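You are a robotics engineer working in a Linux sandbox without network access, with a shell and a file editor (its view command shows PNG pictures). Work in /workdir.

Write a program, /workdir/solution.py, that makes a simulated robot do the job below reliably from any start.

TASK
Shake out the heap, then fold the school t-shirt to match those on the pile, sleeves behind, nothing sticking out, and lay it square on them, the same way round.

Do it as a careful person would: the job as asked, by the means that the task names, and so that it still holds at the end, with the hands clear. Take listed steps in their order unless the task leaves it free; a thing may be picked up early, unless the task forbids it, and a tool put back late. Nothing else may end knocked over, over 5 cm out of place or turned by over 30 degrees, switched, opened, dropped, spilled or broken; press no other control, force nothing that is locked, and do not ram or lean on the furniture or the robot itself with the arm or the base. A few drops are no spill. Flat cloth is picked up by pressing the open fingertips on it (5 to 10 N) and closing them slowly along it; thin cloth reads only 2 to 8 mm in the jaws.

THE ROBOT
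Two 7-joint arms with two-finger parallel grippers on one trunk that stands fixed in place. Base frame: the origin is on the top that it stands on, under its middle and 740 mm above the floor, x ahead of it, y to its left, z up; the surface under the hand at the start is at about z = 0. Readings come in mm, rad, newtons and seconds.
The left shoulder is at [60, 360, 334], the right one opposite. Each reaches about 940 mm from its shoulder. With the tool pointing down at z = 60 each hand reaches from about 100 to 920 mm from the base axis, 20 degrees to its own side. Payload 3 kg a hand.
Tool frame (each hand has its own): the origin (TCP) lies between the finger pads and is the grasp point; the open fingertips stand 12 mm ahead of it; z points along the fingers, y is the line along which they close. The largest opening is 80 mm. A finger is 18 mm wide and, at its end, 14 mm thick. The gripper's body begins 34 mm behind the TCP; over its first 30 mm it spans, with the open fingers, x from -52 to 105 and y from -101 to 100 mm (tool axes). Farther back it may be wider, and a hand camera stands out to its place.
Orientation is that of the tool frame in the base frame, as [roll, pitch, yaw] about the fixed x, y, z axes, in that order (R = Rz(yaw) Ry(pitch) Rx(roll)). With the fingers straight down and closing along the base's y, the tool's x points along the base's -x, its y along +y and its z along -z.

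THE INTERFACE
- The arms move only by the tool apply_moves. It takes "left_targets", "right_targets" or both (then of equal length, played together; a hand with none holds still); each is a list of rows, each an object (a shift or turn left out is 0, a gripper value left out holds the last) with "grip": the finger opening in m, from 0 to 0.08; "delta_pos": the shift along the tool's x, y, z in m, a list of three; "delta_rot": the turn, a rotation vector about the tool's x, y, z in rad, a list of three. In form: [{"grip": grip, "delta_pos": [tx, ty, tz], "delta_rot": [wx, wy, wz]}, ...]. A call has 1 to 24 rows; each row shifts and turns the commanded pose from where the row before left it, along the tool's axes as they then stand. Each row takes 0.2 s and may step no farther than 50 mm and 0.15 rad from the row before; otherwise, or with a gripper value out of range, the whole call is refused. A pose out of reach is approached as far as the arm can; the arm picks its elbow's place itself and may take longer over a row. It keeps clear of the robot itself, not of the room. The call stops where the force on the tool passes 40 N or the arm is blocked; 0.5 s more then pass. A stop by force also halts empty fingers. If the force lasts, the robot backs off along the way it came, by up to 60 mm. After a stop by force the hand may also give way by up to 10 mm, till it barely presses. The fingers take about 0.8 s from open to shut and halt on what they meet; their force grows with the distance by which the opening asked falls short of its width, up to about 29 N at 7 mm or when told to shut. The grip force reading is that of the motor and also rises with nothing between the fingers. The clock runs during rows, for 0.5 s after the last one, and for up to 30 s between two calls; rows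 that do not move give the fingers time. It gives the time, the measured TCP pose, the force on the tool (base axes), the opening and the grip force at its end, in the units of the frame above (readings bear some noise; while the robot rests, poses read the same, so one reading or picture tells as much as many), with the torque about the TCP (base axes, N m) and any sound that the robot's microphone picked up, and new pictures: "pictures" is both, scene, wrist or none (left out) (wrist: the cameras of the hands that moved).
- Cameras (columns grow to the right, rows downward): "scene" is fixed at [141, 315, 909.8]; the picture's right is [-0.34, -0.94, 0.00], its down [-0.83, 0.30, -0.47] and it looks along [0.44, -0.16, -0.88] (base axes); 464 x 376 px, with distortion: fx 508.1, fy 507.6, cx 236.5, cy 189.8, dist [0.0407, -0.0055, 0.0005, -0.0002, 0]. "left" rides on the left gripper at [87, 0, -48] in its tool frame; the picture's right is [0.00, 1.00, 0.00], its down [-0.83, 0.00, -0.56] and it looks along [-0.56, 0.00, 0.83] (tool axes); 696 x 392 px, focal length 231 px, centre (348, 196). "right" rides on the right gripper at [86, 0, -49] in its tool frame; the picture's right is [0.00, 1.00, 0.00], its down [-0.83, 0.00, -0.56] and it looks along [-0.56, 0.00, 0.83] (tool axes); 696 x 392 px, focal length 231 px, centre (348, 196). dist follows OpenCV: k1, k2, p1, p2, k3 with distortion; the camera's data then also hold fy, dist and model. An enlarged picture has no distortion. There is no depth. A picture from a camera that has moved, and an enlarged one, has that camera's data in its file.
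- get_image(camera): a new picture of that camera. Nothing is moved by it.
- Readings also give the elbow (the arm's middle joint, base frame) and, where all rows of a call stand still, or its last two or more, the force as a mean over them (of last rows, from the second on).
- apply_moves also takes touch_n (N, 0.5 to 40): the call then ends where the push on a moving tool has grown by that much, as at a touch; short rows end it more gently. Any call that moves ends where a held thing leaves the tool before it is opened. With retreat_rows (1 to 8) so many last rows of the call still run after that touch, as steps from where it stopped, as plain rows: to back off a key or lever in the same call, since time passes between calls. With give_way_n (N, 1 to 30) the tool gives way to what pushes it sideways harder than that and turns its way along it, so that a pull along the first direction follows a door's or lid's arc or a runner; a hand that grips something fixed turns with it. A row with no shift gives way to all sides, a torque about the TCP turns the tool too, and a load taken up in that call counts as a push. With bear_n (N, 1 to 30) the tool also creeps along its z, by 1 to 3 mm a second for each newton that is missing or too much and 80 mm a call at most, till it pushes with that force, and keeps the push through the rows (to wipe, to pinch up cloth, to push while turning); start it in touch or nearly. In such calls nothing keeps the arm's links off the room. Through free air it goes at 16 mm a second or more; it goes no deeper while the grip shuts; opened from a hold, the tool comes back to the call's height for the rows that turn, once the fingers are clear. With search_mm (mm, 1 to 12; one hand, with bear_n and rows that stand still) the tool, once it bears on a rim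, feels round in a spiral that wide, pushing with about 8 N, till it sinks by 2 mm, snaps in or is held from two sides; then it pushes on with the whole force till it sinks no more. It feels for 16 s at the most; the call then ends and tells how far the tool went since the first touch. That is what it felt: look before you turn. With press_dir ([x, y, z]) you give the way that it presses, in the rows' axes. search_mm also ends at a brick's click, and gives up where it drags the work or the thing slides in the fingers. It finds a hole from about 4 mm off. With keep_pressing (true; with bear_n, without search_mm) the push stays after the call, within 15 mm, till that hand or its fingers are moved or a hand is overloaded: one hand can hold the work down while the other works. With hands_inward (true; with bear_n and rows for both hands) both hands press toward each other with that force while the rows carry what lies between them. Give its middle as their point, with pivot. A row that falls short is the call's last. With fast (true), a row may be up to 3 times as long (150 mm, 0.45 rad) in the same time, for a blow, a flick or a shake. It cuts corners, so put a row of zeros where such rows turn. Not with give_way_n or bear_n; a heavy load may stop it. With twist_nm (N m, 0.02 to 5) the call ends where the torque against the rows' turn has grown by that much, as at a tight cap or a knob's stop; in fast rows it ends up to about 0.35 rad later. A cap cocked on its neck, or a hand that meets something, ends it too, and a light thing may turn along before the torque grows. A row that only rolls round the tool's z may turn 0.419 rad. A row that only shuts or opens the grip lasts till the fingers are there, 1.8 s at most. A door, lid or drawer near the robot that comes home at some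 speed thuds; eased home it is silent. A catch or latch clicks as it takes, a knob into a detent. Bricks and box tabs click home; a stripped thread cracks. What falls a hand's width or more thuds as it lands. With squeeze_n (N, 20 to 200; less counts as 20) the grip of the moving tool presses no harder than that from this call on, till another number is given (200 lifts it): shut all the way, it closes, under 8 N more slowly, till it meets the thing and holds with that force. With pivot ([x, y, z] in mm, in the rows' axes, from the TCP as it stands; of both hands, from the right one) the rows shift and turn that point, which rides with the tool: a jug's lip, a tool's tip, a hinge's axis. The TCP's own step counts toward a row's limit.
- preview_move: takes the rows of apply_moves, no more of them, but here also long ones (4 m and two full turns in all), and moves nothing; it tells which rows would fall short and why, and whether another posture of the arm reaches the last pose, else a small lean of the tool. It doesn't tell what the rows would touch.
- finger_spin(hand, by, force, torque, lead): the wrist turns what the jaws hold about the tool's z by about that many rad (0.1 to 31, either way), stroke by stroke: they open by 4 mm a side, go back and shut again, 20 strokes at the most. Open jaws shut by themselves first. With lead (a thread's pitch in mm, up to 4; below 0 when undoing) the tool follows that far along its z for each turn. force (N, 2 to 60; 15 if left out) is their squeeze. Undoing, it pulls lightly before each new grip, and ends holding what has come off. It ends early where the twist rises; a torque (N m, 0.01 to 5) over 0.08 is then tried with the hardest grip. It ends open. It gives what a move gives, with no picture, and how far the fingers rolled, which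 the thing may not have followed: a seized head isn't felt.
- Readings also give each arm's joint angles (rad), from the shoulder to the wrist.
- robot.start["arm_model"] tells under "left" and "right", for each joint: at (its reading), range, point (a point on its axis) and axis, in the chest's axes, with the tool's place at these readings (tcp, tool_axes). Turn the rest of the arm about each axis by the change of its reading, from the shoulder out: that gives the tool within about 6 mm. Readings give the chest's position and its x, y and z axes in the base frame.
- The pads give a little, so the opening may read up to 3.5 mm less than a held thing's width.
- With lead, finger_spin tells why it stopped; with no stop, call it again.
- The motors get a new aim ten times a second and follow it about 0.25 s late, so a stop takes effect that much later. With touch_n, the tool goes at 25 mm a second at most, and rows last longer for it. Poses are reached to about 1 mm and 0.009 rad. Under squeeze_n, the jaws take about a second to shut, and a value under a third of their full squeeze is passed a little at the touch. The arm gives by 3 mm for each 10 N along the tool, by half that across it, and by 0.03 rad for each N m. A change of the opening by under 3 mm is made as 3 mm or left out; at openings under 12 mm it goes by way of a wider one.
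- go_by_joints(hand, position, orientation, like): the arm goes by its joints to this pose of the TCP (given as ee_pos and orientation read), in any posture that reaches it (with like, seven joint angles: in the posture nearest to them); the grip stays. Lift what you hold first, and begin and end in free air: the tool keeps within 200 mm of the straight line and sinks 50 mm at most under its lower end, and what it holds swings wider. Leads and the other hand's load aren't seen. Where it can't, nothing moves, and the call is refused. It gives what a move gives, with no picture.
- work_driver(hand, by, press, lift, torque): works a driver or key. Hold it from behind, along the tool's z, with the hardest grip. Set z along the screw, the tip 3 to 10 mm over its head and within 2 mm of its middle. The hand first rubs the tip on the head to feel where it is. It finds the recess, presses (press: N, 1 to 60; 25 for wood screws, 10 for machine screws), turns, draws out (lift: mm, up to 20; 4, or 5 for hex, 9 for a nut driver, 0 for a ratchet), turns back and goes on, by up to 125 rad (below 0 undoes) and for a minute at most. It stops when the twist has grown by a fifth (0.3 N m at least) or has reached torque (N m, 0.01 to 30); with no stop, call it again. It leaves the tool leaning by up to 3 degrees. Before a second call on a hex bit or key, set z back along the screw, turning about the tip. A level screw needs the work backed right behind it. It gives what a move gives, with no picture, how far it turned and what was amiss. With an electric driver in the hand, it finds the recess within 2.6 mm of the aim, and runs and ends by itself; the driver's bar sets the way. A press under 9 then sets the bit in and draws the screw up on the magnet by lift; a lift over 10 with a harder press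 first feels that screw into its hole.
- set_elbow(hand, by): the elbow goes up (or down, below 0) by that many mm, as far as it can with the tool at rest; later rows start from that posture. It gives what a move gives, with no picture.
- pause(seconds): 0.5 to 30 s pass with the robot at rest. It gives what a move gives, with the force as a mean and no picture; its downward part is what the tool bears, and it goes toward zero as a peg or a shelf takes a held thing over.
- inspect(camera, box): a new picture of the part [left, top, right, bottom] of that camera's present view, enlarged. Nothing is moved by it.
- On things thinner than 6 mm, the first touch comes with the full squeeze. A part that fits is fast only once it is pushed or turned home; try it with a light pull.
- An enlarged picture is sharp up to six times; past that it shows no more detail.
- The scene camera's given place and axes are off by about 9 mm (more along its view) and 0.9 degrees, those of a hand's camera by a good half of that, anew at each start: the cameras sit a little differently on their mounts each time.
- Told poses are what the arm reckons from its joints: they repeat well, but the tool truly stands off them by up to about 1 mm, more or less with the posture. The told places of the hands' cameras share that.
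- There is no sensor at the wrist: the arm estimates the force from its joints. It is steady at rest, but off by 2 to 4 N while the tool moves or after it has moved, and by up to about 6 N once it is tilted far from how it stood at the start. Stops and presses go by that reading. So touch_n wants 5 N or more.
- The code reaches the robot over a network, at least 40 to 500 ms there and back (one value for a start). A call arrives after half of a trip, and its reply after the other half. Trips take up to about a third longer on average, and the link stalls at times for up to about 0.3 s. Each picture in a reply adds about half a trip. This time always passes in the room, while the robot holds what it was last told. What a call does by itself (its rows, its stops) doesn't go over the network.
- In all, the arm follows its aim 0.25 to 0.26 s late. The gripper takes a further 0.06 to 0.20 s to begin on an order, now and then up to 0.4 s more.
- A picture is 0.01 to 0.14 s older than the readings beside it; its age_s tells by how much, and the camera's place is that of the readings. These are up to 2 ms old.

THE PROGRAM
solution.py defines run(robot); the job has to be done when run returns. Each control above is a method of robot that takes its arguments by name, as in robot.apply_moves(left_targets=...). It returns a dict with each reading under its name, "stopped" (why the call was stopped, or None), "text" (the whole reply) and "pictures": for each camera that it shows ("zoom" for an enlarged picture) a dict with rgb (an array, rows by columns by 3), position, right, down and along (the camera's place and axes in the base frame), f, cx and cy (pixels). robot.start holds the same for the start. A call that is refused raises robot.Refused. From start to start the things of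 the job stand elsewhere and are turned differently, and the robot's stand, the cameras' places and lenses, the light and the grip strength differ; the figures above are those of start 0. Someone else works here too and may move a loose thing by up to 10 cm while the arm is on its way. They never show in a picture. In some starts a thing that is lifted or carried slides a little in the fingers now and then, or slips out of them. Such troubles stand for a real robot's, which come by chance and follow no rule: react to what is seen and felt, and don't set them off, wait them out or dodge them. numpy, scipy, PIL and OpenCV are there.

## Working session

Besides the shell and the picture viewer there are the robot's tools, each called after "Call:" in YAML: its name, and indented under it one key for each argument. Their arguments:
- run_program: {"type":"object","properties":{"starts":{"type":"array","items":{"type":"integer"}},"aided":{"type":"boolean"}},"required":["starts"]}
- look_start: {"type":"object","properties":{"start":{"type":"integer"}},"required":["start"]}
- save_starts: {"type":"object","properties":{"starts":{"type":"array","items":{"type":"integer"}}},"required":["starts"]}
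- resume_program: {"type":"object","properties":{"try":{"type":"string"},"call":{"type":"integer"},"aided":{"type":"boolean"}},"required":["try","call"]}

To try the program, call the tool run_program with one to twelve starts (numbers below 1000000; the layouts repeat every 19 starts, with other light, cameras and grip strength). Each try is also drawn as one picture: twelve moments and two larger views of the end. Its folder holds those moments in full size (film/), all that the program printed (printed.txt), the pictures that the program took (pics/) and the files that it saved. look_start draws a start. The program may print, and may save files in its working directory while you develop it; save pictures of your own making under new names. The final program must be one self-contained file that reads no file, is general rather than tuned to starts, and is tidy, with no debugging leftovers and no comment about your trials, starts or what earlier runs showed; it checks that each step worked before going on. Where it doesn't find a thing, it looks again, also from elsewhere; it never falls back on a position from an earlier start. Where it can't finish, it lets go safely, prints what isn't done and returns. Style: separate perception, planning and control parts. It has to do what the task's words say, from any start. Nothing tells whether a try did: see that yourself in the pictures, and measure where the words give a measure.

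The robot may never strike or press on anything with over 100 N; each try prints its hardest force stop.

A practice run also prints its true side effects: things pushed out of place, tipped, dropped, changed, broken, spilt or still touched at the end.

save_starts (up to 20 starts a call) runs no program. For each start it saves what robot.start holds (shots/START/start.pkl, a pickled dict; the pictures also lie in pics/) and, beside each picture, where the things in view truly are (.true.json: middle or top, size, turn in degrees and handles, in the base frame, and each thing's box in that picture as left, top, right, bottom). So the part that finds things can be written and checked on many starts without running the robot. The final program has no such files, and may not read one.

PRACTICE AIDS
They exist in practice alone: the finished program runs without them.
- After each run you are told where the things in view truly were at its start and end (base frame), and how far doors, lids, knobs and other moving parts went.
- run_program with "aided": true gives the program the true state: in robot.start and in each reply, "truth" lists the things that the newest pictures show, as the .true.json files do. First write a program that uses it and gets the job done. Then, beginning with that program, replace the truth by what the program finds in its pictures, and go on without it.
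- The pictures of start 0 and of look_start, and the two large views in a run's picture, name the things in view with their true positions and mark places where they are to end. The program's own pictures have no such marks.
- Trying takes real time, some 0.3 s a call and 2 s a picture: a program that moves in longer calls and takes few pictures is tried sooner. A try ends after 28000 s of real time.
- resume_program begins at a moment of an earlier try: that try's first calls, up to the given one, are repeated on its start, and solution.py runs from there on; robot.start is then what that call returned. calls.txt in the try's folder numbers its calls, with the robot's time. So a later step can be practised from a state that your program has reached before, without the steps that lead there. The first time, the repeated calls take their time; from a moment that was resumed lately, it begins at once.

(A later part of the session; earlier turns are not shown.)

```bash
cd /workdir; cat src/g_control.py src/h_job.py
```

```text
# ------------------------------------------------------------------- control

class Hands:
    """Moves the two hands and checks what comes of it."""

    def __init__(self, robot, room):
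        self.robot, self.room, self.reading = robot, room, robot.start
        self.shut = set()
        self.mounts = dict.fromkeys(HANDS, np.zeros(6))

    def send(self, control, **arguments):
        try:
            self.reading = getattr(self.robot, control)(**arguments)
        except self.robot.Refused as refusal:
            raise Trouble(f"refused: {refusal}") from refusal
        return self.reading

    def placed(self, hand):
        turn = Rotation.from_euler("xyz", self.reading[hand + "_orientation"]).as_matrix()
        return np.array(self.reading[hand + "_ee_pos"], float), turn

    def pose(self, hand):
        return self.room.arms[hand].pose_of(*self.placed(hand))

    def poses(self):
        return {hand: self.pose(hand) for hand in HANDS}

    def width(self, hand):
        return self.reading[hand + "_grip_width"]

    def rows(self, paths, step, turn_step=0.13):
        """Rows that take the hands through their key poses together."""
        keys = {}
        for hand, path in paths.items():
            here = self.pose(hand)
            here[3] = wrap(here[3], path[0][3])
            keys[hand] = np.array([here, *path])
        gaps = np.max([np.maximum(norm(np.diff(k[:, :3], axis=0)) / step, np.abs(np.diff(k[:, 3:], axis=0)).max(-1) / turn_step)
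                       for k in keys.values()], 0)
        elapsed = np.r_[0, np.cumsum(np.maximum(gaps, 1e-6))]
        ticks = np.linspace(0, elapsed[-1], int(np.ceil(elapsed[-1])) + 1)[1:]
        moves = {}
        for hand, k in keys.items():
            arm = self.room.arms[hand]
            dense = arm.eased(np.stack([np.interp(ticks, elapsed, column) for column in k.T], -1))
            position, turn = self.placed(hand)
            turns = np.concatenate([[turn], arm.rotation(dense)])
            moves[hand] = (turns, np.diff([position, *dense[:, :3]], axis=0),
                           Rotation.from_matrix(turns[:-1].transpose(0, 2, 1) @ turns[1:]).as_rotvec())
        parts = np.ceil(np.max([norm(move[2]) for move in moves.values()], 0) / 0.145 + 1e-9).astype(int)
        return {hand: [{"delta_pos": list(shift @ start @ Rotation.from_rotvec(spin * k / n).as_matrix() / n / 1000),
                        "delta_rot": list(spin / n)}
                       for start, shift, spin, n in zip(*move, parts) for k in range(n)]
                for hand, move in moves.items()}

    def follow(self, paths, step=45.0, opening=None):
        """Go through the key poses, and check that the hands arrive."""
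        rows = self.rows(paths, step)
        for hand, width in (opening or {}).items():
            rows[hand][0]["grip"] = width / 1000
        for first in range(0, len(next(iter(rows.values()))), 24):
            reply = self.send("apply_moves", **{hand + "_targets": r[first:first + 24] for hand, r in rows.items()})
            if reply["stopped"] or "out of reach" in reply["text"]:
                break
        if any(norm(self.placed(hand)[0] - path[-1][:3]) > 12 for hand, path in paths.items()):
            raise Trouble(reply["stopped"] or "a hand fell short of its way")

    def could_follow(self, paths, step):
        """Whether the robot itself finds the way in reach."""
        rows = self.rows(paths, step)
        try:
            return "fall short" not in self.robot.preview_move(**{hand + "_targets": r[:24] for hand, r in rows.items()})["text"]
        except self.robot.Refused:
            return False

    def straighten(self):
        """Bring an empty arm whose elbow has wandered back into its upright plane."""
        for hand, arm in self.room.arms.items():
            off = np.abs(self.reading[hand + "_joint angles"] - arm.joints(self.pose(hand)))
            if off[2] > 0.9 or off[4] > 1.2:
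                with contextlib.suppress(Trouble):
                    if self.pose(hand)[2] < CRUISE:
                        self.follow({hand: [at_height(self.pose(hand), CRUISE + 10)]})
                    here = arm.eased(self.pose(hand))
                    self.send("go_by_joints", hand=hand, position=list(here[:3]), like=list(arm.joints(here)),
                              orientation=list(Rotation.from_matrix(arm.rotation(here)).as_euler("xyz")))

    def travel(self, goal, opening=None):
        """Take the empty hands to their poses; a hand without one is parked."""
        goal = {hand: goal.get(hand, self.room.parked(hand)) for hand in HANDS}
        for attempt in range(3):
            self.straighten()
            try:
                return self.follow(self.room.route(self.poses(), goal, wary=attempt > 0), opening=opening)
            except Trouble:
                if attempt == 2:
                    raise
                if attempt == 1:
                    self.part()

    def part(self):
        """Swing each empty hand a little to its own side, out of the other's way."""
        for hand, arm in self.room.arms.items():
            here = self.pose(hand)
            aside = 0.3 * np.sign(arm.shoulder[1])
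            key = pose(arm.at(arm.azimuth(here) + aside, min(arm.radius(here), 480), 0), max(here[2], CRUISE), here[3] + aside)
            with contextlib.suppress(Trouble):
                self.follow({hand: [at_height(here, key[2]), key]})

    def scoop(self, action, tilt):
        """Press the open fingertips on the cloth and draw the outer one in to the inner one.

        The tilt lets the outer finger reach the table while the inner one stands on thick cloth.
        """
        inwards = {hand: unit(heading(keys[2] - keys[1])) for hand, keys in action.items()}
        self.follow({hand: [self.room.arms[hand].tipped(shifted(keys[1], up=up), tilt * inwards[hand]) for up in (25, 6)]
                     for hand, keys in action.items()})
        rows = {}
        for hand, keys in action.items():
            opening = opening_for(keys) / 1000
            shift = [0, np.sign(inwards[hand] @ self.placed(hand)[1][:2, 1]) * opening / 8, 0]
            closing = [{"grip": opening * share, "delta_pos": shift} for share in (0.75, 0.5, 0.25, 0)]
            rows[hand + "_targets"] = [{"grip": opening}] * 3 + closing + [{"grip": 0.0, "delta_pos": [1e-5, 0, 0]}] * 2
        self.shut |= set(action)
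        self.send("apply_moves", bear_n=6.5, **rows)

    def pinch(self, action, tilt=0.0):
        """Take hold of the cloth; a hand that misses it tries once more, a little farther in."""
        self.travel({hand: keys[0] for hand, keys in action.items()}, {hand: opening_for(keys) for hand, keys in action.items()})
        self.scoop(action, tilt)
        again = {hand: keys + 0.4 * (keys[2] - keys[1]) for hand, keys in action.items() if not self.holds(hand)}
        if again:
            self.follow({hand: [shifted(self.pose(hand), up=8)] for hand in again})
            self.let_go(again, max(map(opening_for, again.values())))
            self.scoop(again, tilt)
        self.check_hold(action)

    def holds(self, hand):
        return 0.8 < self.width(hand) < 25

    def check_hold(self, hands):
        if not all(map(self.holds, hands)):
            raise Trouble("no cloth between the fingers")

    def carry(self, paths, step=45.0):
        self.follow(paths, step)
        self.check_hold(paths)

    def shake(self, hands, stroke, times=2):
        """Flick the held shirt to and fro along a vector."""
        rows = {}
        for hand in hands:
            local = np.asarray(stroke) @ self.placed(hand)[1] / 1000
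            rows[hand + "_targets"] = [{"delta_pos": list(local * way)} for way in (1, -1) * times + (0, 0)]
        self.send("apply_moves", fast=True, **rows)
        self.check_hold(hands)

    def stretch(self, most):
        """Draw the hands apart till the cloth is taut between them; gives their distance."""
        span = self.placed("left")[0] - self.placed("right")[0]
        count = int(np.clip(np.ceil((most - norm(span)) / 40), 1, 24))
        step = span / norm(span) * max(most - norm(span), 2) / 2000 / count
        self.send("apply_moves", touch_n=5, **{
            hand + "_targets": [{"delta_pos": list(side * step @ self.placed(hand)[1])}] * count
            for hand, side in zip(HANDS, (1, -1))})
        self.check_hold(HANDS)
        return norm(self.placed("left")[0] - self.placed("right")[0])

    def open(self, hands, opening):
        self.send("apply_moves", **{hand + "_targets": [{"grip": opening / 1000}] for hand in hands})
        self.shut -= set(hands)

    def let_go(self, hands, opening=36.0):
        """Open the fingers and lift them clear."""
        self.open(hands, opening)
        poses = {hand: self.pose(hand) for hand in hands}
        low = {hand: [shifted(here, up=25), risen(here)] for hand, here in poses.items() if here[2] < CRUISE - 45}
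        if low:
            self.follow(low, 30)

    def set_down(self):
        """After a mishap, lower whatever is still held and let go of it."""
        holding = [hand for hand in self.shut if self.holds(hand)]
        if holding:
            with contextlib.suppress(Trouble):
                self.follow(plan_set_down(self.room, self.poses(), holding))
        self.let_go(HANDS, 50)

    def picture(self, hand):
        return corrected(self.robot.get_image(camera=hand)["pictures"][hand], self.mounts[hand])

    def close_up(self, hand, picture, points, z, margin=25.0):
        """An enlarged picture of the part of a view that holds these points."""
        corners = np.concatenate([points + margin * unit(k * np.pi / 2) for k in range(4)])
        column, row, _ = project(picture, corners, z)
        rows, columns = picture["rgb"].shape[:2]
        box = np.clip([column.min(), row.min(), column.max(), row.max()], 0, [columns, rows] * 2)
        return corrected(self.robot.inspect(camera=hand, box=[int(v) for v in box])["pictures"]["zoom"], self.mounts[hand])


# ------------------------------------------------------------------- the job

SHAKE = None
TIME_ALLOWED = 520.0    # seconds after which nothing is begun anew
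SOFT_EDGE = 10.0        # a folded shirt is this much larger than it looks from above


class Job:
    """Looks before every step, and takes the step that the shirt's state calls for."""

    def __init__(self, robot):
        self.room = Room({hand: Arm(robot.start, hand) for hand in HANDS})
        self.hands = Hands(robot, self.room)
        self.where = None       # the middle of the shirt, as last seen or laid
        self.place = None       # where the hem is to lie for folding
        self.size = None        # length and width of the shirts on the pile
        self.folding = None     # the shirt, while it is being folded
        self.on_pile = False    # whether the shirt may lie on the pile
        self.steps, self.mishaps = [], 0
        self.dice = np.random.default_rng(0)

    def time_left(self):
        return self.hands.reading["time"] < TIME_ALLOWED

    def survey(self):
        """Find the table, the pile and the heap."""
        room, pictures = self.room, []
        for azimuth in (-0.35, 0.45):
            self.hands.travel({hand: arm.at(azimuth * np.sign(arm.shoulder[1]), 360, 540, 0.5)
                               for hand, arm in room.arms.items()}, dict.fromkeys(HANDS, 80))
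            pictures += [self.hands.picture(hand) for hand in HANDS]
        table = find_table(pictures)
        if table is None:
            raise Trouble("the table is not to be seen")
        plan = Map(Frame(np.zeros(2), 0.0), 1000, 3)
        views = [find_patches(picture, plan, 40, lambda points: table.distance(points) < 350) for picture in pictures]
        piles = [box for box in map(find_pile, views) if box]
        if not piles:
            raise Trouble("the pile is not to be seen")
        room.pile = min(piles, key=lambda box: box.size.prod())
        heaps = [p for view in views for p in view if p.whole and room.pile.distance(p.centre) > 60 and p.area > 15000]
        if not heaps:
            raise Trouble("the heap is not to be seen")
        heap = min(heaps, key=lambda patch: max(table.distance(patch.centre), 0) + patch.area / 1000)
        self.where = heap.centre
        square = unit(table.frame.angle + np.arange(4) * np.pi / 2)
        known = table.frame.local(np.concatenate([table.corners(), heap.centre + 100 * square, *(foot + 75 * square for foot in room.feet())]))
        room.table = Box.between(table.frame, known.min(0), known.max(0))

    def view(self, point, height):
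        """Look down on a point; gives the hand that looks, and its picture."""
        hand, key = plan_look(self.room, point, height, self.eyes())
        self.hands.travel({hand: key}, dict.fromkeys(HANDS, 80))
        return hand, self.hands.picture(hand)

    def eyes(self):
        """The hands, first the one on the pile's side, whose camera does the measuring."""
        return sorted(HANDS, key=lambda hand: self.room.arms[hand].radius(self.room.pile.frame.origin))

    def calibrate(self):
        """Find out how the measuring camera sits, by looking at the print on the pile from several sides."""
        hand, point, sightings = self.eyes()[0], self.room.pile.frame.origin, []
        for key in plan_sightings(self.room, hand, point):
            with contextlib.suppress(Trouble):
                self.hands.travel({hand: key})
                picture = self.hands.picture(hand)
                for patch in find_patches(picture, Map(Frame(point, 0.0), 200), PILE_TOP)[:1]:
                    disc = patch.marks()[0]
                    if len(disc) > 1200:
                        sightings.append((picture, disc.mean(0)))
        if len(sightings) > 2:
            self.hands.mounts[hand] = fit_mount(sightings)

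    def look_at_pile(self, z):
        """A close top view of the pile and of whatever touches it."""
        point = self.room.pile.frame.origin
        for attempt in range(3):
            hand, picture = self.view(point, 440 + 50 * attempt)
            patches = find_patches(picture, Map(Frame(point, 0.0), 450, 2), z)
            if patches:
                patch = min(patches, key=lambda patch: norm(patch.centre - point))
                close = self.hands.close_up(hand, picture, patch.ring, z, 80)
                patches = find_patches(close, Map(Frame(patch.centre, 0.0), 300), z)
            if patches:
                return min(patches, key=lambda patch: norm(patch.centre - point))
        raise Trouble("the pile is not to be seen")

    def measure_pile(self):
        """Find out exactly where the pile is now."""
        pile = find_packet(self.look_at_pile(PILE_TOP - 5))
        if pile is None:
            raise Trouble("the pile is covered")
        moved = norm(pile.box.frame.origin - self.room.pile.frame.origin) > 25
        self.room.pile, self.size = pile.box, pile.box.size + SOFT_EDGE
        if moved or self.place is None:
            self.place = folding_place(self.room, self.size)

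    def look(self, z=6.0):
        """A close top view of the shirt."""
        room = self.room

        def allowed(points):
            return ~hidden_by(room.pile, picture, points, z) & (room.table.distance(points) < 120)

        for attempt in range(5):
            hand, picture = self.view(self.where, 440 + 30 * attempt)
            pile = find_pile(find_patches(picture, Map(room.pile.frame, 330, 2), PILE_TOP - 5))
            if pile and attempt == 0 and hand == self.eyes()[0] and norm(pile.frame.origin - room.pile.frame.origin) > 35:
                self.measure_pile()
                continue
            patches = find_patches(picture, Map(Frame(self.where, 0.0), 900, 3), z, allowed)
            if not patches:
                self.where = SWEET_SPOT + 150 * unit(attempt * 2.1)
                continue
            off, self.where = norm(patches[0].centre - self.where), patches[0].centre
            if off < 110 and patches[0].whole or attempt > 2:
                close = self.hands.close_up(hand, picture, patches[0].ring, z)
                patches = find_patches(close, Map(Frame(self.where, 0.0), 380), z, allowed)
                if patches:
                    return patches[0]
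        raise Trouble("the shirt is not to be seen")

    @contextlib.contextmanager
    def guarded(self):
        """If a step goes wrong, say so and let go, ready to look again."""
        try:
            yield
        except Trouble as trouble:
            print("Looking again:", trouble)
            self.mishaps += 1
            self.hands.set_down()

    # Opening the shirt out

    def ends_to_take(self, patch):
        """Grips at the outermost points of the cloth; the more shakes have failed, the more by chance."""
        points = np.r_[patch.ring[find_tips(patch)], patch.ring[::40]]
        merit = norm(points - patch.centre) + self.dice.uniform(0, min(40 * self.steps.count("shake"), 150), len(points))
        return [(edge_grip(point, inward(patch, point)), -1) for point in points[np.argsort(-merit)][:12]]

    def shake_out(self, choices):
        """Lift the shirt by one point, shake it out and trail it down on the table.

        Each choice is a grip and the side on which it is to end; the first in reach is taken.
        """
        plan = first_plan(plan_trail(self.room, grip, toward) for grip, toward in choices)
        if plan is None:
            raise Trouble("the shirt lies out of reach")
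        (hand, keys), = plan[1].items()
        self.steps.append("shake")
        self.hands.pinch(plan[1])
        self.hands.carry({hand: keys[3:5]})
        self.hands.shake([hand], [0, 0, -110], 3)
        self.hands.carry({hand: keys[5:6]})
        self.hands.carry({hand: keys[6:7]})
        self.where = (keys[5, :2] + keys[6, :2]) / 2
        self.hands.let_go([hand])

    def put_down(self, ways, step=45.0):
        """Carry the cloth to where it is to lie, let go and stroke its edge down."""
        self.hands.carry({hand: keys[:-2] for hand, keys in ways.items()}, step)
        self.hands.open(HANDS, 30)
        self.hands.follow({hand: keys[-2:] for hand, keys in ways.items()}, 25)

    def lay(self, ways, frame):
        self.hands.carry({hand: keys[-6:-5] for hand, keys in ways.items()})
        self.where = frame.world([-180, 0])
        self.put_down({hand: keys[-5:] for hand, keys in ways.items()})

    def spread(self, action, frame, drop):
        """Hang the shirt from two points, pull it taut and lay it out."""
        self.hands.pinch(action)
        self.hands.carry({hand: keys[3:7] for hand, keys in action.items()})
        width = self.hands.stretch(570) - 28
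        self.lay(plan_lay(self.room, self.hands.poses(), frame, width, drop), frame)

    def lay_flat(self, action, frame):
        """Hang the shirt from its hem or its shoulders and lay it out."""
        self.hands.pinch(action)
        self.hands.carry({hand: keys[3:7] for hand, keys in action.items()})
        if SHAKE:
            self.hands.shake(HANDS, SHAKE)
        self.lay(action, frame)

    def open_out(self, patch, shirt):
        """Take the best step that brings the shirt nearer to lying flat and face down."""
        room, neck = self.room, find_neck(patch)
        face = chest_face(patch, neck) if neck else shirt.face() if shirt else 0

        def by_points(points, orders, angle, drop):
            pairs = ([edge_grip(point, inward(patch, point), depth) for point in points] for depth in (26, 52))
            return first_plan(plan_spread(room, [pair[::order] for order in orders], angle, drop) for pair in pairs)

        sleeves, ends = find_sleeves(patch), farthest_pair(patch)
        if shirt:
            sleeves = shirt.hem.world([shirt.sleeve(side) for side in SIDES])
        choices = [("shoulders", neck, lambda: plan_by_shoulders(room, neck, face, self.place), self.lay_flat),
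                   ("hem", shirt, lambda: plan_by_hem(room, shirt, face, self.place), self.lay_flat),
                   ("sleeves", sleeves is not None, lambda: by_points(sleeves, (face,) if shirt and face else SIDES, np.pi, DROP_SLEEVES), self.spread),
                   ("ends", not shirt and norm(ends[0] - ends[1]) > 435 and self.steps[-1:] != ["ends"],
                    lambda: by_points(ends, SIDES, 0.0, DROP_ENDS), self.spread)]
        for name, suits, planner, step in sorted(choices, key=lambda choice: not (face > 0 and choice[0] == "hem")):
            if suits and self.steps and self.steps[-2:] != [name] * 2 and (plan := planner()):
                self.steps.append(name)
                return step(*plan[1:])
        crosswise = [(edge_grip(point, inward(patch, point)), -side * face) for point, side in zip(sleeves, SIDES)] if shirt and face else []
        return self.shake_out(crosswise + self.ends_to_take(patch))

    # Folding

    def turn_over(self, plan, tilt=0.0):
        """Take the cloth and carry it over a fold."""
        if plan is None:
            raise Trouble("no room for the fold")
        self.hands.pinch(plan[1], tilt)
        self.put_down({hand: keys[3:] for hand, keys in plan[1].items()})

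    def fold_line(self, shirt, side):
        """How far from the shirt's axis a side is to be folded; the second fold makes up for the first."""
        half, other = self.size[1] / 2 - 3, shirt.edge(-side)
        if other.max() < half + 40:
            half += np.clip((half - np.median(other)) / 2, -8, 8)
        return half

    def can_fold(self, shirt):
        return (all(plan_side_fold(self.room, shirt, side, self.fold_line(shirt, side)) for side in SIDES)
                and plan_half_fold(self.room, shirt, self.size))

    def fold(self, patch):
        """Make the next fold: a side onto the back or, after both, the collar end onto the hem."""
        half, seen = self.size[1] / 2, Shirt(patch, self.folding.hem, self.folding.width)
        packet = find_packet(patch)
        if packet:
            return self.stack(packet, self.folding.length)
        open_sides = [side for side in SIDES if np.median(seen.edge(side)) > half + 35]
        fit = seen.length > FLAT_LENGTH and self.steps[-7:] != ["fold"] * 7
        shirt = realign(patch, seen, open_sides) if fit else seen
        if not fit or any(np.abs(shirt.edge(side) - half).max() > 30 for side in SIDES if side not in open_sides):
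            self.folding = None
            return self.open_out(patch, find_shirt(patch))
        self.folding = shirt
        self.steps.append("fold")
        if not open_sides:
            self.where = shirt.hem.world([-130, 0])
            return self.turn_over(plan_half_fold(self.room, shirt, self.size), tilt=0.08)
        side = max(open_sides, key=lambda side: shirt.edge(side).max())
        return self.turn_over(plan_side_fold(self.room, shirt, side, self.fold_line(shirt, side)))

    # Laying it on the pile

    def stack(self, packet, length):
        """Hang the packet from its open end and lay it on the pile."""
        self.measure_pile()
        plan = first_plan(plan_lift(replace(self.room, table=self.room.table.grown(more)), packet.box, packet.upper_length(), length)
                          for more in (0, 10))
        if plan is None:
            self.folding = None
            raise Trouble("no way to lift the shirt onto the pile")
        _, action, drop = plan
        self.hands.pinch(action, tilt=0.12)
        self.hands.carry({hand: keys[3:] for hand, keys in action.items()}, 32)
        ways = plan_lay_on_pile(self.room, self.hands.poses(), packet.box.size[0], drop)
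        way = first_plan(way for way in ways if self.hands.could_follow(way, 24))
        if way is None:
            self.hands.carry({hand: [*keys[5:2:-1], shifted(keys[2], up=10)] for hand, keys in action.items()}, 30)
            raise Trouble("the arms can't reach down onto the pile")
        self.on_pile = True
        self.hands.carry({hand: keys[:1] for hand, keys in way.items()}, 20)
        self.hands.send("pause", seconds=1.0)
        self.put_down({hand: keys[1:] for hand, keys in way.items()}, 24)
        self.steps.append("stack")

    def faults(self):
        """What is amiss with the shirt on the pile."""
        if self.steps[-1] != "stack":
            return ["the shirt is not folded"]
        top = find_packet(self.look_at_pile(PILE_TOP + 12))
        return top.faults(self.size) if top else ["the shirt is not folded"]

    def take_off(self):
        """Lift a shirt that has come to lie badly off the pile, to begin anew."""
        pile = self.room.pile.frame
        self.folding = None
        spots = np.roll([(55, 60), (55, -60), (0, 0), (-55, 40), (-55, -40)], -self.mishaps, 0)
        self.shake_out([(Grip(pile.world(spot), pile.angle + np.pi, leeway=1.5, height=PILE_TOP + TOUCH + 12), -1) for spot in spots])
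        self.on_pile = False
        self.measure_pile()

    def step(self):
        """Look at the shirt on the table and take one step."""
        patch = self.look(10 if self.folding else 6)
        shirt = None if self.folding else find_shirt(patch)
        lays = self.steps.count("hem") + self.steps.count("shoulders")
        if lays and shirt and shirt.face() < 0 and shirt.is_flat(6 * lays) and "shoulders" in self.steps[-3:] and self.can_fold(shirt):
            self.folding = shirt
            self.steps.append("flat")
        if self.folding:
            self.fold(patch)
        else:
            self.open_out(patch, shirt)

    def work(self):
        self.survey()
        self.calibrate()
        self.measure_pile()
        while self.mishaps < 15 and (self.time_left() or self.folding):
            with self.guarded():
                if not self.on_pile:
                    self.step()
                    continue
                faults = self.faults()
                if not (faults and self.time_left()):
                    return faults
                print("Beginning anew:", ", ".join(faults))
                self.take_off()
        return ["the shirt is not folded and on the pile"]


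def run(robot):
    job = Job(robot)
    try:
        faults = job.work()
    except Trouble as trouble:
        faults = [str(trouble)]
    with contextlib.suppress(Trouble):
        job.hands.set_down()
        job.hands.travel({})
    print("Not done: " + ", ".join(faults) if faults else "Done: the shirt lies folded on the pile.")
```

```bash
cd /workdir; cat dev/hooks.py dev/trace.py exp/e42.py tmp/t4.py tmp/why.py tmp/ed.py tmp/dry.py dev/vlib.py; ls tmp | tr '\n' ' '; ls runs | tail -15 | tr '\n' ' '
```

```text
# dev hooks
import builtins, pickle, time, traceback, os
np.set_printoptions(precision=1, suppress=True, linewidth=200)
T0=time.time()
def log(*a):
    with open('log.txt','a') as f: builtins.print(*a,file=f)
class Spy:
    def __init__(s,robot): s.r=robot; s.start=robot.start; s.Refused=robot.Refused; s.n=0; s.truth={}; s.note(robot.start)
    def note(s,r):
        for t in r.get('truth') or []:
            k=t['name']
            if k.startswith('folded'): k+=' top' if t['centre'][2]>30 else ' low'
            s.truth['shirt' if 'own_corners' in t else k]=t
    def __getattr__(s,name):
        def f(**kw):
            r=getattr(s.r,name)(**kw); s.n+=1; s.note(r)
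            if name=='preview_move': log('   ',r['text'][:300].replace('\n','|')); return r
            if name not in('get_image','inspect'):
                hs=[h for h in HANDS if h+'_targets' in kw or kw.get('hand')==h]
                log(f"#{s.n} {name[:5]} {[k for k in kw if 'targets' not in k and k not in('position','orientation','like')] or ''} t={r['time']:.0f}/{time.time()-T0:.0f}",*[f"{h[0]}:{np.round(r[h+'_ee_pos']).astype(int)} F{np.round(r[h+'_wrist_force']).astype(int)} w{r[h+'_grip_width']} q{np.round(r[h+'_joint angles'],1) if abs(r[h+'_joint angles'][2])>0.9 or 'approach' in r['text'] else ''}" for h in hs],(r['stopped'] or '')[:150],*[l[:200] for l in r['text'].split('\n') if 'approach' in l])
            return r
        return f
def keep(name,patch,spy,**more):
    pickle.dump(dict(origin=patch.plan.frame.origin,half=patch.plan.half,step=patch.plan.step,rgb=np.clip(patch.rgb,0,255).astype('u1'),mask=np.packbits(patch.mask),truth=dict(spy.truth),call=spy.n,**more),open(name+'.pkl','wb'))
def resumed(robot,k=16):
    if 'arm_model' not in robot.start:
        st=pickle.load(open(f'/workdir/shots/{k}/start.pkl','rb'))
        for key in ('arm_model','chest axes','chest position'): robot.start[key]=st[key]
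    return Spy(robot)
def shirt(spy):
    t=spy.truth.get('shirt')
    if t: log('   shirt',t['own_corners'],'neck',t['neck'],'open',t['lies_open'],'top',t['top_z'],'c',t['centre'],[(k[-3:],v['centre'][:2],v.get('turn')) for k,v in spy.truth.items() if k.startswith('folded')])
def snap(name,picture,centre,half,z,step=1.0):
    rgb,_=Map(Frame(np.array(centre,float),0.0),half,step).draw(picture,z); cv2.imwrite(name+'.png',np.clip(rgb,0,255).astype('u1')[::-1,::-1,::-1])
def variant():
    k=0
    while True:
        try: os.mkdir(f'/workdir/tmp/var{k}'); log('VARIANT',k); return k
        except FileExistsError: k+=1
def job_from(spy,folder,view):
    d=pickle.load(open(f'/workdir/runs/{folder}/{view}.pkl','rb')); r=d['room']; job=Job(spy)
    job.room.table=Box(Frame(r[0],r[1]),r[2]); job.room.pile=Box(Frame(r[3],r[4]),r[5]); job.size=r[5]+SOFT_EDGE; job.steps=list(d['steps'])
    n=d['rgb'].shape[0]; p=Patch(Map(Frame(d['origin'],0.0),d['half'],d['step']),d['rgb'].astype('f4'),np.unpackbits(d['mask'])[:n*n].reshape(n,n).astype(bool),True)
    job.where=p.centre; job.place=Frame(np.array([570.,0]),0.); spy.truth.update(d['truth']); job.hands.mounts.update(d.get('mounts',{})); return job,p
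def local_truth(spy,frame,tag):
    t=spy.truth['shirt']; P=np.array(t['own_corners']+[t['neck'],t['centre']],float)
    log('  ',tag,*[f"{n}{np.round(np.r_[frame.local(q[:2]),q[2]]).astype(int)}" for n,q in zip(('H0','H1','S2','S3','N','C'),P)],'top',t['top_z'])
_run=run
def run(robot):
    spy=Spy(robot) if 'arm_model' in robot.start else resumed(robot); count=[0]; depth=[0]
    global print
    def print(*a): builtins.print(*a); log('PRINT',*a)
    def wrap_look(name):
        old=getattr(Job,name)
        def f(self,*a):
            p=old(self,*a); k=count[0]; count[0]+=1
            keep(f'v{k:02d}',p,spy,steps=list(self.steps),kind=name,mounts=self.hands.mounts,room=(self.room.table.frame.origin,self.room.table.frame.angle,self.room.table.size,self.room.pile.frame.origin,self.room.pile.frame.angle,self.room.pile.size))
            name=='look_at_pile' and 'shirt' in spy.truth and self.on_pile and local_truth(spy,self.room.pile.frame,'ONPILE')
            log(f'LOOK v{k:02d} {name}{a} call {spy.n} t={self.hands.reading["time"]:.0f} after {self.steps[-1:]} area {p.area:.0f}'); shirt(spy)
            try:
                s=find_shirt(p); q=find_packet(p)
                if s: log(f'   SHIRT hem {s.hem.origin} {s.hem.angle:.2f} w {s.width:.0f} L {s.length:.0f} face {s.face()} flat {s.is_flat(0)} corners {[round(norm(s.corner(q)-[0,q*s.width/2])) for q in SIDES]} neck {s.neck():.0f} sleeves {s.sleeve(1)} {s.sleeve(-1)}')
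                if q: log(f'   PACKET {q.box.frame.origin} {np.degrees(q.box.frame.angle):.1f} {q.box.size} excess {q.excess:.0f} disc {q.disc} fill {p.area/q.box.size.prod():.2f}',self.size is not None and q.faults(self.size))
            except Exception: log(traceback.format_exc())
            return p
        setattr(Job,name,f)
    wrap_look('look'); wrap_look('look_at_pile')
    def wrap_fn(name,show):
        old=globals()[name]
        def f(*a,**k):
            t=time.time(); depth[0]+=1
            try: r=old(*a,**k)
            finally: depth[0]-=1
            if not depth[0]: log(f'   {name} {time.time()-t:.1f}s',r and show(r))
            return r
        globals()[name]=f
    wrap_fn('folding_place',lambda q:(q.origin,round(q.angle,2))); wrap_fn('plan_lay_on_pile',len); wrap_fn('plan_half_fold',lambda r:(round(r[0]),{h:k[2:4,:2] for h,k in r[1].items()})); wrap_fn('find_neck',lambda q:(q.origin,round(q.angle,2))); wrap_fn('plan_lift',lambda r:(round(r[0]),{h:k[2] for h,k in r[1].items()},r[2]))
    wrap_fn('plan_side_fold',lambda r:(round(r[0]),{h:k[2] for h,k in r[1].items()})); wrap_fn('plan_spread',lambda r:(r[2].origin,round(r[2].angle,2))); wrap_fn('realign',lambda r:(r.hem.origin,round(r.hem.angle,2),round(r.length),r.reach(1,np.arange(20,400,40)),r.reach(-1,np.arange(20,400,40))))
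    for nm in ('lay_flat','spread'):
        def mk(old,nm):
            def f(self,a,fr,*m): log('   STEP',self.steps[-1],fr.origin,round(fr.angle,2),{h:np.round(self.room.arms[h].eased(k[2]),2) for h,k in a.items()}); return old(self,a,fr,*m)
            return f
        setattr(Job,nm,mk(getattr(Job,nm),nm))
    old_cf=Hands.could_follow
    def cf(self,paths,step): r=old_cf(self,paths,step); log('   PREVIEW',r,{h:np.round(k[1],2).tolist() for h,k in paths.items()}); return r
    Hands.could_follow=cf
    old_put=Job.put_down
    def put(self,ways,*a):
        if self.on_pile:
            for h in HANDS: spy.get_image(camera=h)
            local_truth(spy,self.room.pile.frame,'HANGING')
        return old_put(self,ways,*a)
    Job.put_down=put
    old_line=Job.fold_line
    def fl(self,s,side): r=old_line(self,s,side); log('   LINE',side,r,'edges',s.edge(1),s.edge(-1)); return r
    Job.fold_line=fl
    try: (globals().get('main') or _run)(spy)
    except Exception: log(traceback.format_exc())
    log('END')
def main(spy):
    global TIME_ALLOWED, SHAKE, BITE
    TIME_ALLOWED=260
    v=variant(); SHAKE=(None,[0,0,-70])[v%2]; BITE=(36.,44.)[v//2%2]
    log('SHAKE',SHAKE,'BITE',BITE)
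    _run(spy)
exec(open('/workdir/dev/vlib.py').read())
import re,sys
def getroom(k):
    room=roomof(getv(sorted(glob.glob(f'/workdir/runs/0*_start{k}/v01.pkl'))[-1]),k%19); table=room.table
    square = unit(table.frame.angle + np.arange(4) * np.pi / 2)
    known = table.frame.local(np.concatenate([table.corners(), *(foot + 75 * square for foot in room.feet())]))
    room.table = Box.between(table.frame, known.min(0), known.max(0)); return room
if __name__=='__main__':
  for k in map(int,sys.argv[1:]) if sys.argv[1:] else (0,2,3,4,5,6,7,8,9,10,12,13,14,15,16,17,18):
    try: room=getroom(k)
    except Exception as e: print(k,'noroom'); continue
    t=time.time(); size=np.array([222,188.])
    try: P=folding_place(room,size)
    except Trouble as e: print(k,e); continue
    out=f"{k} rim {room.table.corners()[:,0].max():.0f} pile {room.pile.frame.origin} {room.pile.frame.angle:.2f} place {P.origin} {P.angle:.2f} free {room.free(P.world(FLAT_SHIRT)).min():.0f} t{time.time()-t:.1f}"
    S=Shirt(None,P,314)
    sf=[plan_side_fold(room,S,s,90) for s in SIDES]; hf=plan_half_fold(room,S,size); dp=plan_by_hem(room,S,-1,P)
    out+=f" folds {[x and round(x[0]) for x in sf+[hf,dp]]} drag {norm(hf[1]['left'][3,:2]-hf[1]['left'][2,:2]):.0f}"
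    pk=Box(Frame(P.world([-140,0]),P.angle),size); L=plan_lift(room,pk,222,428)
    if L:
        ways=plan_lay_on_pile(room,{h:k[-1] for h,k in L[1].items()},222,L[2]); out+=f" ways {len(ways)}"
        if ways: out+=f" heel {room.pile.frame.local(ways[0]['left'][0,:2])[0]+111:.0f} "+str([np.round(room.arms[h].eased(ways[0][h][1])[4:],2).tolist() for h in HANDS])
    print(out.replace('array','').replace('np.float64',''),flush=True)
exec(open('/workdir/tmp/t4.py').read().split("if __name__")[0])
import inspect
size=np.array([224,188.])
src=open('/workdir/src/d_arm.py').read(); body=src[src.index('    def slack(self'):src.index('    def gap(self')].replace('return np.min(gaps, 0)','return np.array(gaps)').replace('def slack','def parts')
exec('class X:\n'+body); Room.parts=X.parts
NAMES=['reach','trunk','footL','footR','table','rim','things','pileBody','pileTips']
WHY=[]
old=Room.choose
def ch(self,options,*a,**k):
    r=old(self,options,*a,**k); w={}; D={}
    for h,o in options.items():
        s,d=self.path_slack(h,np.array([x[1] for x in o])); i=s.argmax(); p=self.parts(h,d[i]); j=np.unravel_index(p.argmin(),p.shape)
        w[h[0]]=(round(s[i]),NAMES[j[0]] if s[i]!=-50 else 'tip/jump',round(j[1]/3,1)); D[h]=d[s>0]
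    if len(D)==2 and all(len(d) for d in D.values()): w['gap']=round(self.gap(D['left'][:60,None],D['right'][None,:60],18).min(-1).max())
    WHY.append(w); return r
Room.choose=ch
def why(f,*a):
    WHY.clear(); r=f(*a); return (r and round(r[0])),list(WHY)
def sub(f,a,b,n=1):
    f='/workdir/src/'+f; s=open(f).read(); assert s.count(a)>=1,(f,a); open(f,'w').write(s.replace(a,b) if n==0 else s.replace(a,b,n))
def cut(f,a,b,new):
    f='/workdir/src/'+f; s=open(f).read(); i=s.index(a); j=s.index(b,i) if b else len(s); open(f,'w').write(s[:i]+new+s[j:])
exec(open('/workdir/tmp/t4.py').read().split("if __name__")[0]); exec(open('/workdir/dev/fake.py').read())
def ap(s,**kw):
    r=_ap(s,**kw); r['stopped']=None; return r
_ap=Fake.apply_moves; Fake.apply_moves=ap
Fake.preview_move=lambda s,**k:{'text':''}
Fake.pause=lambda s,**k:s.r
import functools
PL={}
for n in sys.argv[1:]:
    n,_,pre=n.partition(':')
    p=getv(f'/workdir/runs/{n}.pkl'); k=int(n.split('start')[1].split('/')[0]); job=Job(Fake(k%19)); room=getroom(k); job.room.table,job.room.pile=room.table,room.pile
    job.size=np.array([223,188.]); job.steps=list(p.d['steps']); job.place=PL.get(k) or PL.setdefault(k,folding_place(job.room,job.size)); job.look=lambda z=0:p; job.measure_pile=lambda:None; job.hands.straighten=lambda:None
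    if pre: q=getv(f'/workdir/runs/{n[:-3]}{pre}.pkl'); job.folding=find_shirt(q)
    t=time.time(); n0=len(job.steps)
    try: job.step()
    except Trouble as e: print('TROUBLE',e)
    print(n,job.steps[n0-1:],'cpu %.1f sim %.0f'%(time.time()-t,job.hands.reading['time']),flush=True)
exec(open('/workdir/dev/util.py').read()); exec(source())
def getv(f):
    d=pickle.load(open(f,'rb')); n=d['rgb'].shape[0]
    p=Patch(Map(Frame(d['origin'],0.0),d['half'],d['step']),d['rgb'].astype('f4'),np.unpackbits(d['mask'])[:n*n].reshape(n,n).astype(bool),True)
    p.d=d; p.C=np.array(d['truth']['shirt']['own_corners'],float) if 'shirt' in d.get('truth',{}) else None; p.name=f.split('runs/')[-1].replace('_start','_').replace('.pkl',''); return p
def drawv(p,gain=1.4,crop=(60,60)):
    im=show(p.rgb*gain)
    if p.C is not None:
        for k,c in enumerate(p.C):
            q=px(p.plan,c[:2]); cv2.circle(im,tuple(map(int,q)),5,(0,0,255),-1); cv2.putText(im,['H0','H1','S2','S3'][k],(int(q[0])+8,int(q[1])),0,0.7,(0,255,255),2)
    return im
def trim(im,p,a=(110,60),text=''):
    im=np.ascontiguousarray(im[a[0]:-a[0],a[1]:-a[1]]); cv2.putText(im,p.name+' '+text,(5,22),0,0.75,(255,255,255),2); return im
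def roomof(p,k=16):
    st=pickle.load(open(f'/workdir/shots/{k}/start.pkl','rb')); room=Room({h:Arm(st,h) for h in HANDS}); r=p.d['room']
    room.table=Box(Frame(r[0],r[1]),r[2]); room.pile=Box(Frame(r[3],r[4]),r[5]); return room
big.py dry.py e1.py e2.py e3.py ed.py fin.py last.py m.png m1.png m2.png m3.png m_left.png m_right.png o1 o2 p1.py p2.py p3.py p4.py p5.py p6.py p7.py piles.pkl pk.py sf.py src_038 src_039 src_046 src_048 src_051 src_052 src_053 src_old1 t.py t10.py t11.py t12.py t13.py t14.py t15.py t16.py t17.py t18.py t19.py t2.py t20.py t21.py t22.py t23.py t24.py t3.py t4.py t5.py t6.py t7.py t8.py t9.py top.txt v1.py var0 var1 var10 var11 var2 var3 var4 var5 var6 var7 var8 var9 why.py 052_start6 052_start8 052_start9 053_start38 053_start40 053_start41 053_start43 053_start44 053_start45 053_start46 053_start50 053_start52 053_start54 053_start55 053_start56 
```

```bash
cd /workdir; cat tmp/fin.py tmp/pk.py tmp/last.py dev/rows.py; ls runs/053_start46; sed -n 1,400p runs/053_start46/log.txt | tail -40 | cut -c1-260
```

```text
exec(open('/workdir/dev/vlib.py').read())
import sys
for pat in sys.argv[1:]:
  for f in sorted(glob.glob(f'/workdir/runs/{pat}/v*.pkl')):
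    d=pickle.load(open(f,'rb'))
    if d['kind']!='look_at_pile' or d['steps'][-1:]!=['stack'] or 'shirt' not in d['truth']: continue
    t=d['truth']; s=t['shirt']; P=t.get('folded school t-shirt top'); F=Frame(np.array(P['centre'][:2]),np.radians(P['yaw']+90))
    C=F.local(np.array(s['corners'])[:,:2]); sides=np.diff(C[[0,1,2]],axis=0); L=norm(sides); k=np.abs(sides[:,0]).argmax()
    print(f[14:-4],'size %.0f x %.0f'%(L[k],L[1-k]),'mid',C.mean(0).round(),'ang %.0f'%np.degrees(wrap(heading(sides[k]),0,np.pi)),'top',s['top_z'],'open',s['lies_open'],'neck',F.local(s['neck'][:2]).round(),s['neck'][2],'own',F.local(np.array(s['own_corners'])[:,:2]).round().tolist(),'pile err',F.local(d['room'][3]).round(),round(np.degrees(d['room'][4]-F.angle),1))
exec(open('/workdir/dev/vlib.py').read())
ims=[]
for n in sys.argv[3:]:
    p=getv(f'/workdir/runs/{n}.pkl'); q=find_packet(p); im=show(p.rgb*1.25); c=im.shape[0]//2
    if q: cv2.polylines(im,[px(p.plan,q.box.corners())],True,(0,0,255),1); t=p.d['truth']['shirt']; print(n,q.box.frame.origin,round(q.box.frame.angle,2),q.box.size,'exc %.0f'%q.excess,'disc',q.disc,'fill %.2f'%(p.area/q.box.size.prod()),'top',t['top_z'],'own',q.box.frame.local(np.array(t['own_corners'])[:,:2]).round().tolist(),'neck',q.box.frame.local(t['neck'][:2]).round())
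    im=np.ascontiguousarray(im[c-150:c+150,c-130:c+130]); cv2.putText(im,p.name,(4,16),0,0.55,(0,0,0),2); ims.append(im)
sheet(ims,int(sys.argv[1]),float(sys.argv[2]))
exec(open('/workdir/dev/vlib.py').read())
ims=[]
for pat in sys.argv[3:]:
  for f in sorted(glob.glob(f'/workdir/runs/{pat}.pkl')):
    p=getv(f); im=show(p.rgb*1.2); n=im.shape[0]//2; r=p.d['room']; B=Box(Frame(r[3],r[4]),np.array([229,189.]))
    cv2.polylines(im,[px(p.plan,B.corners())],True,(0,0,255),1)
    im=np.ascontiguousarray(im[n-165:n+165,n-150:n+150]); cv2.putText(im,p.name,(4,16),0,0.55,(0,0,0),2); ims.append(im)
sheet(ims,int(sys.argv[1]),float(sys.argv[2]))
exec(open('/workdir/dev/vlib.py').read())
run,scale,n=sys.argv[1],float(sys.argv[2]),int(sys.argv[3]); ims=[]
for k in sys.argv[4:]:
    k,_,first=k.partition(':'); row=[]
    for f in sorted(glob.glob(f'/workdir/runs/{run}_start{k}/v*.pkl')):
        p=getv(f)
        if int(p.name[-2:])<int(first or 2) or (p.d.get('kind')!='look' and p.d['steps'][-1:]!=['stack']): continue
        im=drawv(p,1.35) if p.d.get('kind')=='look' else show(p.rgb*1.35)
        im=im[100:-100,70:-70] if im.shape[0]>700 else im[20:-20]
        im=np.ascontiguousarray(im); cv2.putText(im,p.name[4:]+' '+(p.d['steps'] or [''])[-1][:5],(5,48),0,1.7,(0,0,0),8); cv2.putText(im,p.name[4:]+' '+(p.d['steps'] or [''])[-1][:5],(5,48),0,1.7,(255,255,255),3); row.append(im)
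    row+=[row[0]*0]*(-len(row)%n); ims+=row
sheet(ims,n,scale)
calls.txt
film
film.png
log.txt
pics
printed.txt
solution.py
v00.pkl
v01.pkl
v02.pkl
v03.pkl
v04.pkl
v05.pkl
v06.pkl
v07.pkl
v08.pkl
v09.pkl
   PACKET [442.7  -7.5] -4.9 [204.5 192.6] excess 10 disc [-10.2 -10.3] fill 0.94 []
#89 apply  t=251/920 l:[350 605 420] F[-2 -2  0] w79.9 q r:[ 339 -507  441] F[ 0 -1  0] w79.9 q 
LOOK v08 look_at_pile(45.0,) call 91 t=251 after ['fold'] area 36431
   shirt [[543.0, 19.0, 6.0], [510.0, -59.0, 7.0], [426.0, -116.0, 4.0], [446.0, -30.0, 18.0]] neck [538.0, -30.0, 2.0] open 0.26 top 40.0 c [436.0, -14.0, 14.0] [('top', [306.0, -486.0], None), ('low', [303.0, -486.0], None)]
   PACKET [ 302.4 -487.4] 25.7 [213.2 177.4] excess 4 disc [-13.6   1.4] fill 0.96 []
   plan_lift 0.0s (9, {'left': array([493.6,  62.7,  21. ,   4.6,   0. ,   0. ]), 'right': array([480.8, -85.3,  21. ,   1.5,   0. ,   0. ])}, np.float64(146.96576257337045))
#92 apply  t=260/932 l:[524  61 139] F[ 0 -1 -1] w61.9 q[ 2.5 -0.9 -1.8  2.1 -1.1  1.  -0.4] r:[510 -88 137] F[3 0 0] w61.9 q 
#93 apply  t=261/933 l:[524  62  96] F[-2  1  0] w61.9 q[ 2.6 -1.  -1.9  2.1 -1.2  1.  -0.4] r:[511 -88  94] F[ 2 -1  0] w61.9 q 
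#94 apply  t=263/942 l:[524  60  26] F[-4 -2  2] w61.9 q[ 2.7 -1.1 -2.1  2.  -1.2  1.  -0.4] r:[511 -88  27] F[1 0 0] w61.2 q 
#95 apply ['bear_n'] t=266/968 l:[492  62  19] F[-3 -2  6] w8.2 q[ 2.6 -1.1 -2.1  2.1 -1.2  1.  -0.3] r:[480 -85  24] F[0 0 8] w10.1 q 
#96 apply  t=270/1022 l:[ 342 -149  239] F[-2 -3 -1] w7.9 q[ 2.9 -1.1 -1.6  2.  -0.9  1.2  0.2] r:[ 361 -310  238] F[1 4 0] w9.4 q[ 0.5 -0.7 -0.4  2.9 -0.3  0.9 -1.4]  left hand out of reach, approached as far as the arm can: row 16 (row 16: joint 1 at its end
PRINT Looking again: a hand fell short of its way
#97 apply  t=273/1063 l:[389 141  44] F[-1 -3  1] w7.9 q[ 2.  -1.3 -1.9  2.6 -1.5  0.9 -0.1] r:[410 -20  46] F[2 3 4] w9.4 q 
#98 apply  t=279/1115 l:[390 141  44] F[-2  0  0] w50.4 q[ 2.  -1.3 -1.9  2.6 -1.5  0.9 -0.1] r:[410 -20  46] F[0 0 1] w49.4 q 
#99 apply  t=281/1123 l:[389 141 119] F[-2 -1 -3] w50.4 q[ 1.9 -1.2 -1.7  2.6 -1.3  1.  -0.1] r:[410 -22 120] F[ 2  0 -1] w49.4 q 
#100 apply  t=282/1130 l:[390 142 180] F[-2 -1 -3] w50.4 q[ 1.9 -1.2 -1.5  2.6 -1.2  1.1 -0.1] 
#101 go_by ['hand'] t=285/1132 l:[390 142 180] F[-1 -2  0] w50.4 q 
#102 apply  t=291/1136 l:[400 537 410] F[-1 -2  0] w79.9 q r:[461  13 428] F[1 0 1] w79.9 q 
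#103 apply  t=292/1138 l:[351 606 418] F[-1 -2 -1] w79.9 q r:[472  20 440] F[1 0 1] w79.9 q 
LOOK v09 look(10,) call 105 t=292 after ['fold'] area 23384
   shirt [[430.0, 111.0, 35.0], [416.0, 10.0, 54.0], [440.0, -58.0, 13.0], [390.0, 41.0, 27.0]] neck [434.0, 34.0, 39.0] open 0.17 top 78.0 c [398.0, 51.0, 25.0] [('top', [306.0, -486.0], None), ('low', [303.0, -486.0], None)]
   find_neck 0.0s None
#106 apply  t=300/1145 l:[480  39 197] F[0 1 0] w40.1 q r:[ 405 -560  422] F[2 0 1] w79.9 q 
#107 apply  t=301/1148 l:[432 -48  89] F[-1 -1  2] w40.1 q r:[ 351 -604  419] F[2 1 0] w79.9 q 
#108 apply  t=303/1157 l:[435 -50  25] F[ 0 -4 11] w39.6 q 
#109 apply ['bear_n'] t=305/1177 l:[428 -31  23] F[ 1 -4  6] w0.0 q 
#110 apply  t=306/1184 l:[427 -29  28] F[-1 -3  0] w0.0 q 
#111 apply  t=308/1193 l:[427 -29  28] F[-1 -3  0] w39.8 q 
#112 apply  t=309/1201 l:[427 -29 103] F[-1 -2 -3] w40.1 q 
#113 apply  t=310/1207 l:[432 -41  22] F[-3 -1  2] w40.1 q 
#114 apply ['bear_n'] t=313/1223 l:[425 -23  18] F[-1 -3  5] w0.0 q 
PRINT Looking again: no cloth between the fingers
#115 apply  t=316/1237 l:[426 -24  19] F[ 0 -2  3] w49.9 q r:[ 351 -604  419] F[2 1 0] w49.9 q 
#116 apply  t=317/1245 l:[425 -21  90] F[-2 -1 -3] w50.2 q 
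#117 apply  t=318/1249 l:[425 -22  90] F[-1 -2 -2] w50.2 q r:[ 351 -604  419] F[2 1 0] w49.9 q 
#118 apply  t=320/1250 l:[424 -22 165] F[-1 -1 -1] w50.2 q 
#119 apply  t=325/1254 l:[401 558 393] F[ 0 -2  0] w50.2 q r:[ 351 -604  419] F[2 0 1] w49.9 q 
#120 apply  t=327/1255 l:[351 604 421] F[-1 -1 -1] w50.2 q r:[ 351 -604  419] F[2 0 1] w49.9 q 
PRINT Not done: the shirt is not folded and on the pile
END
```

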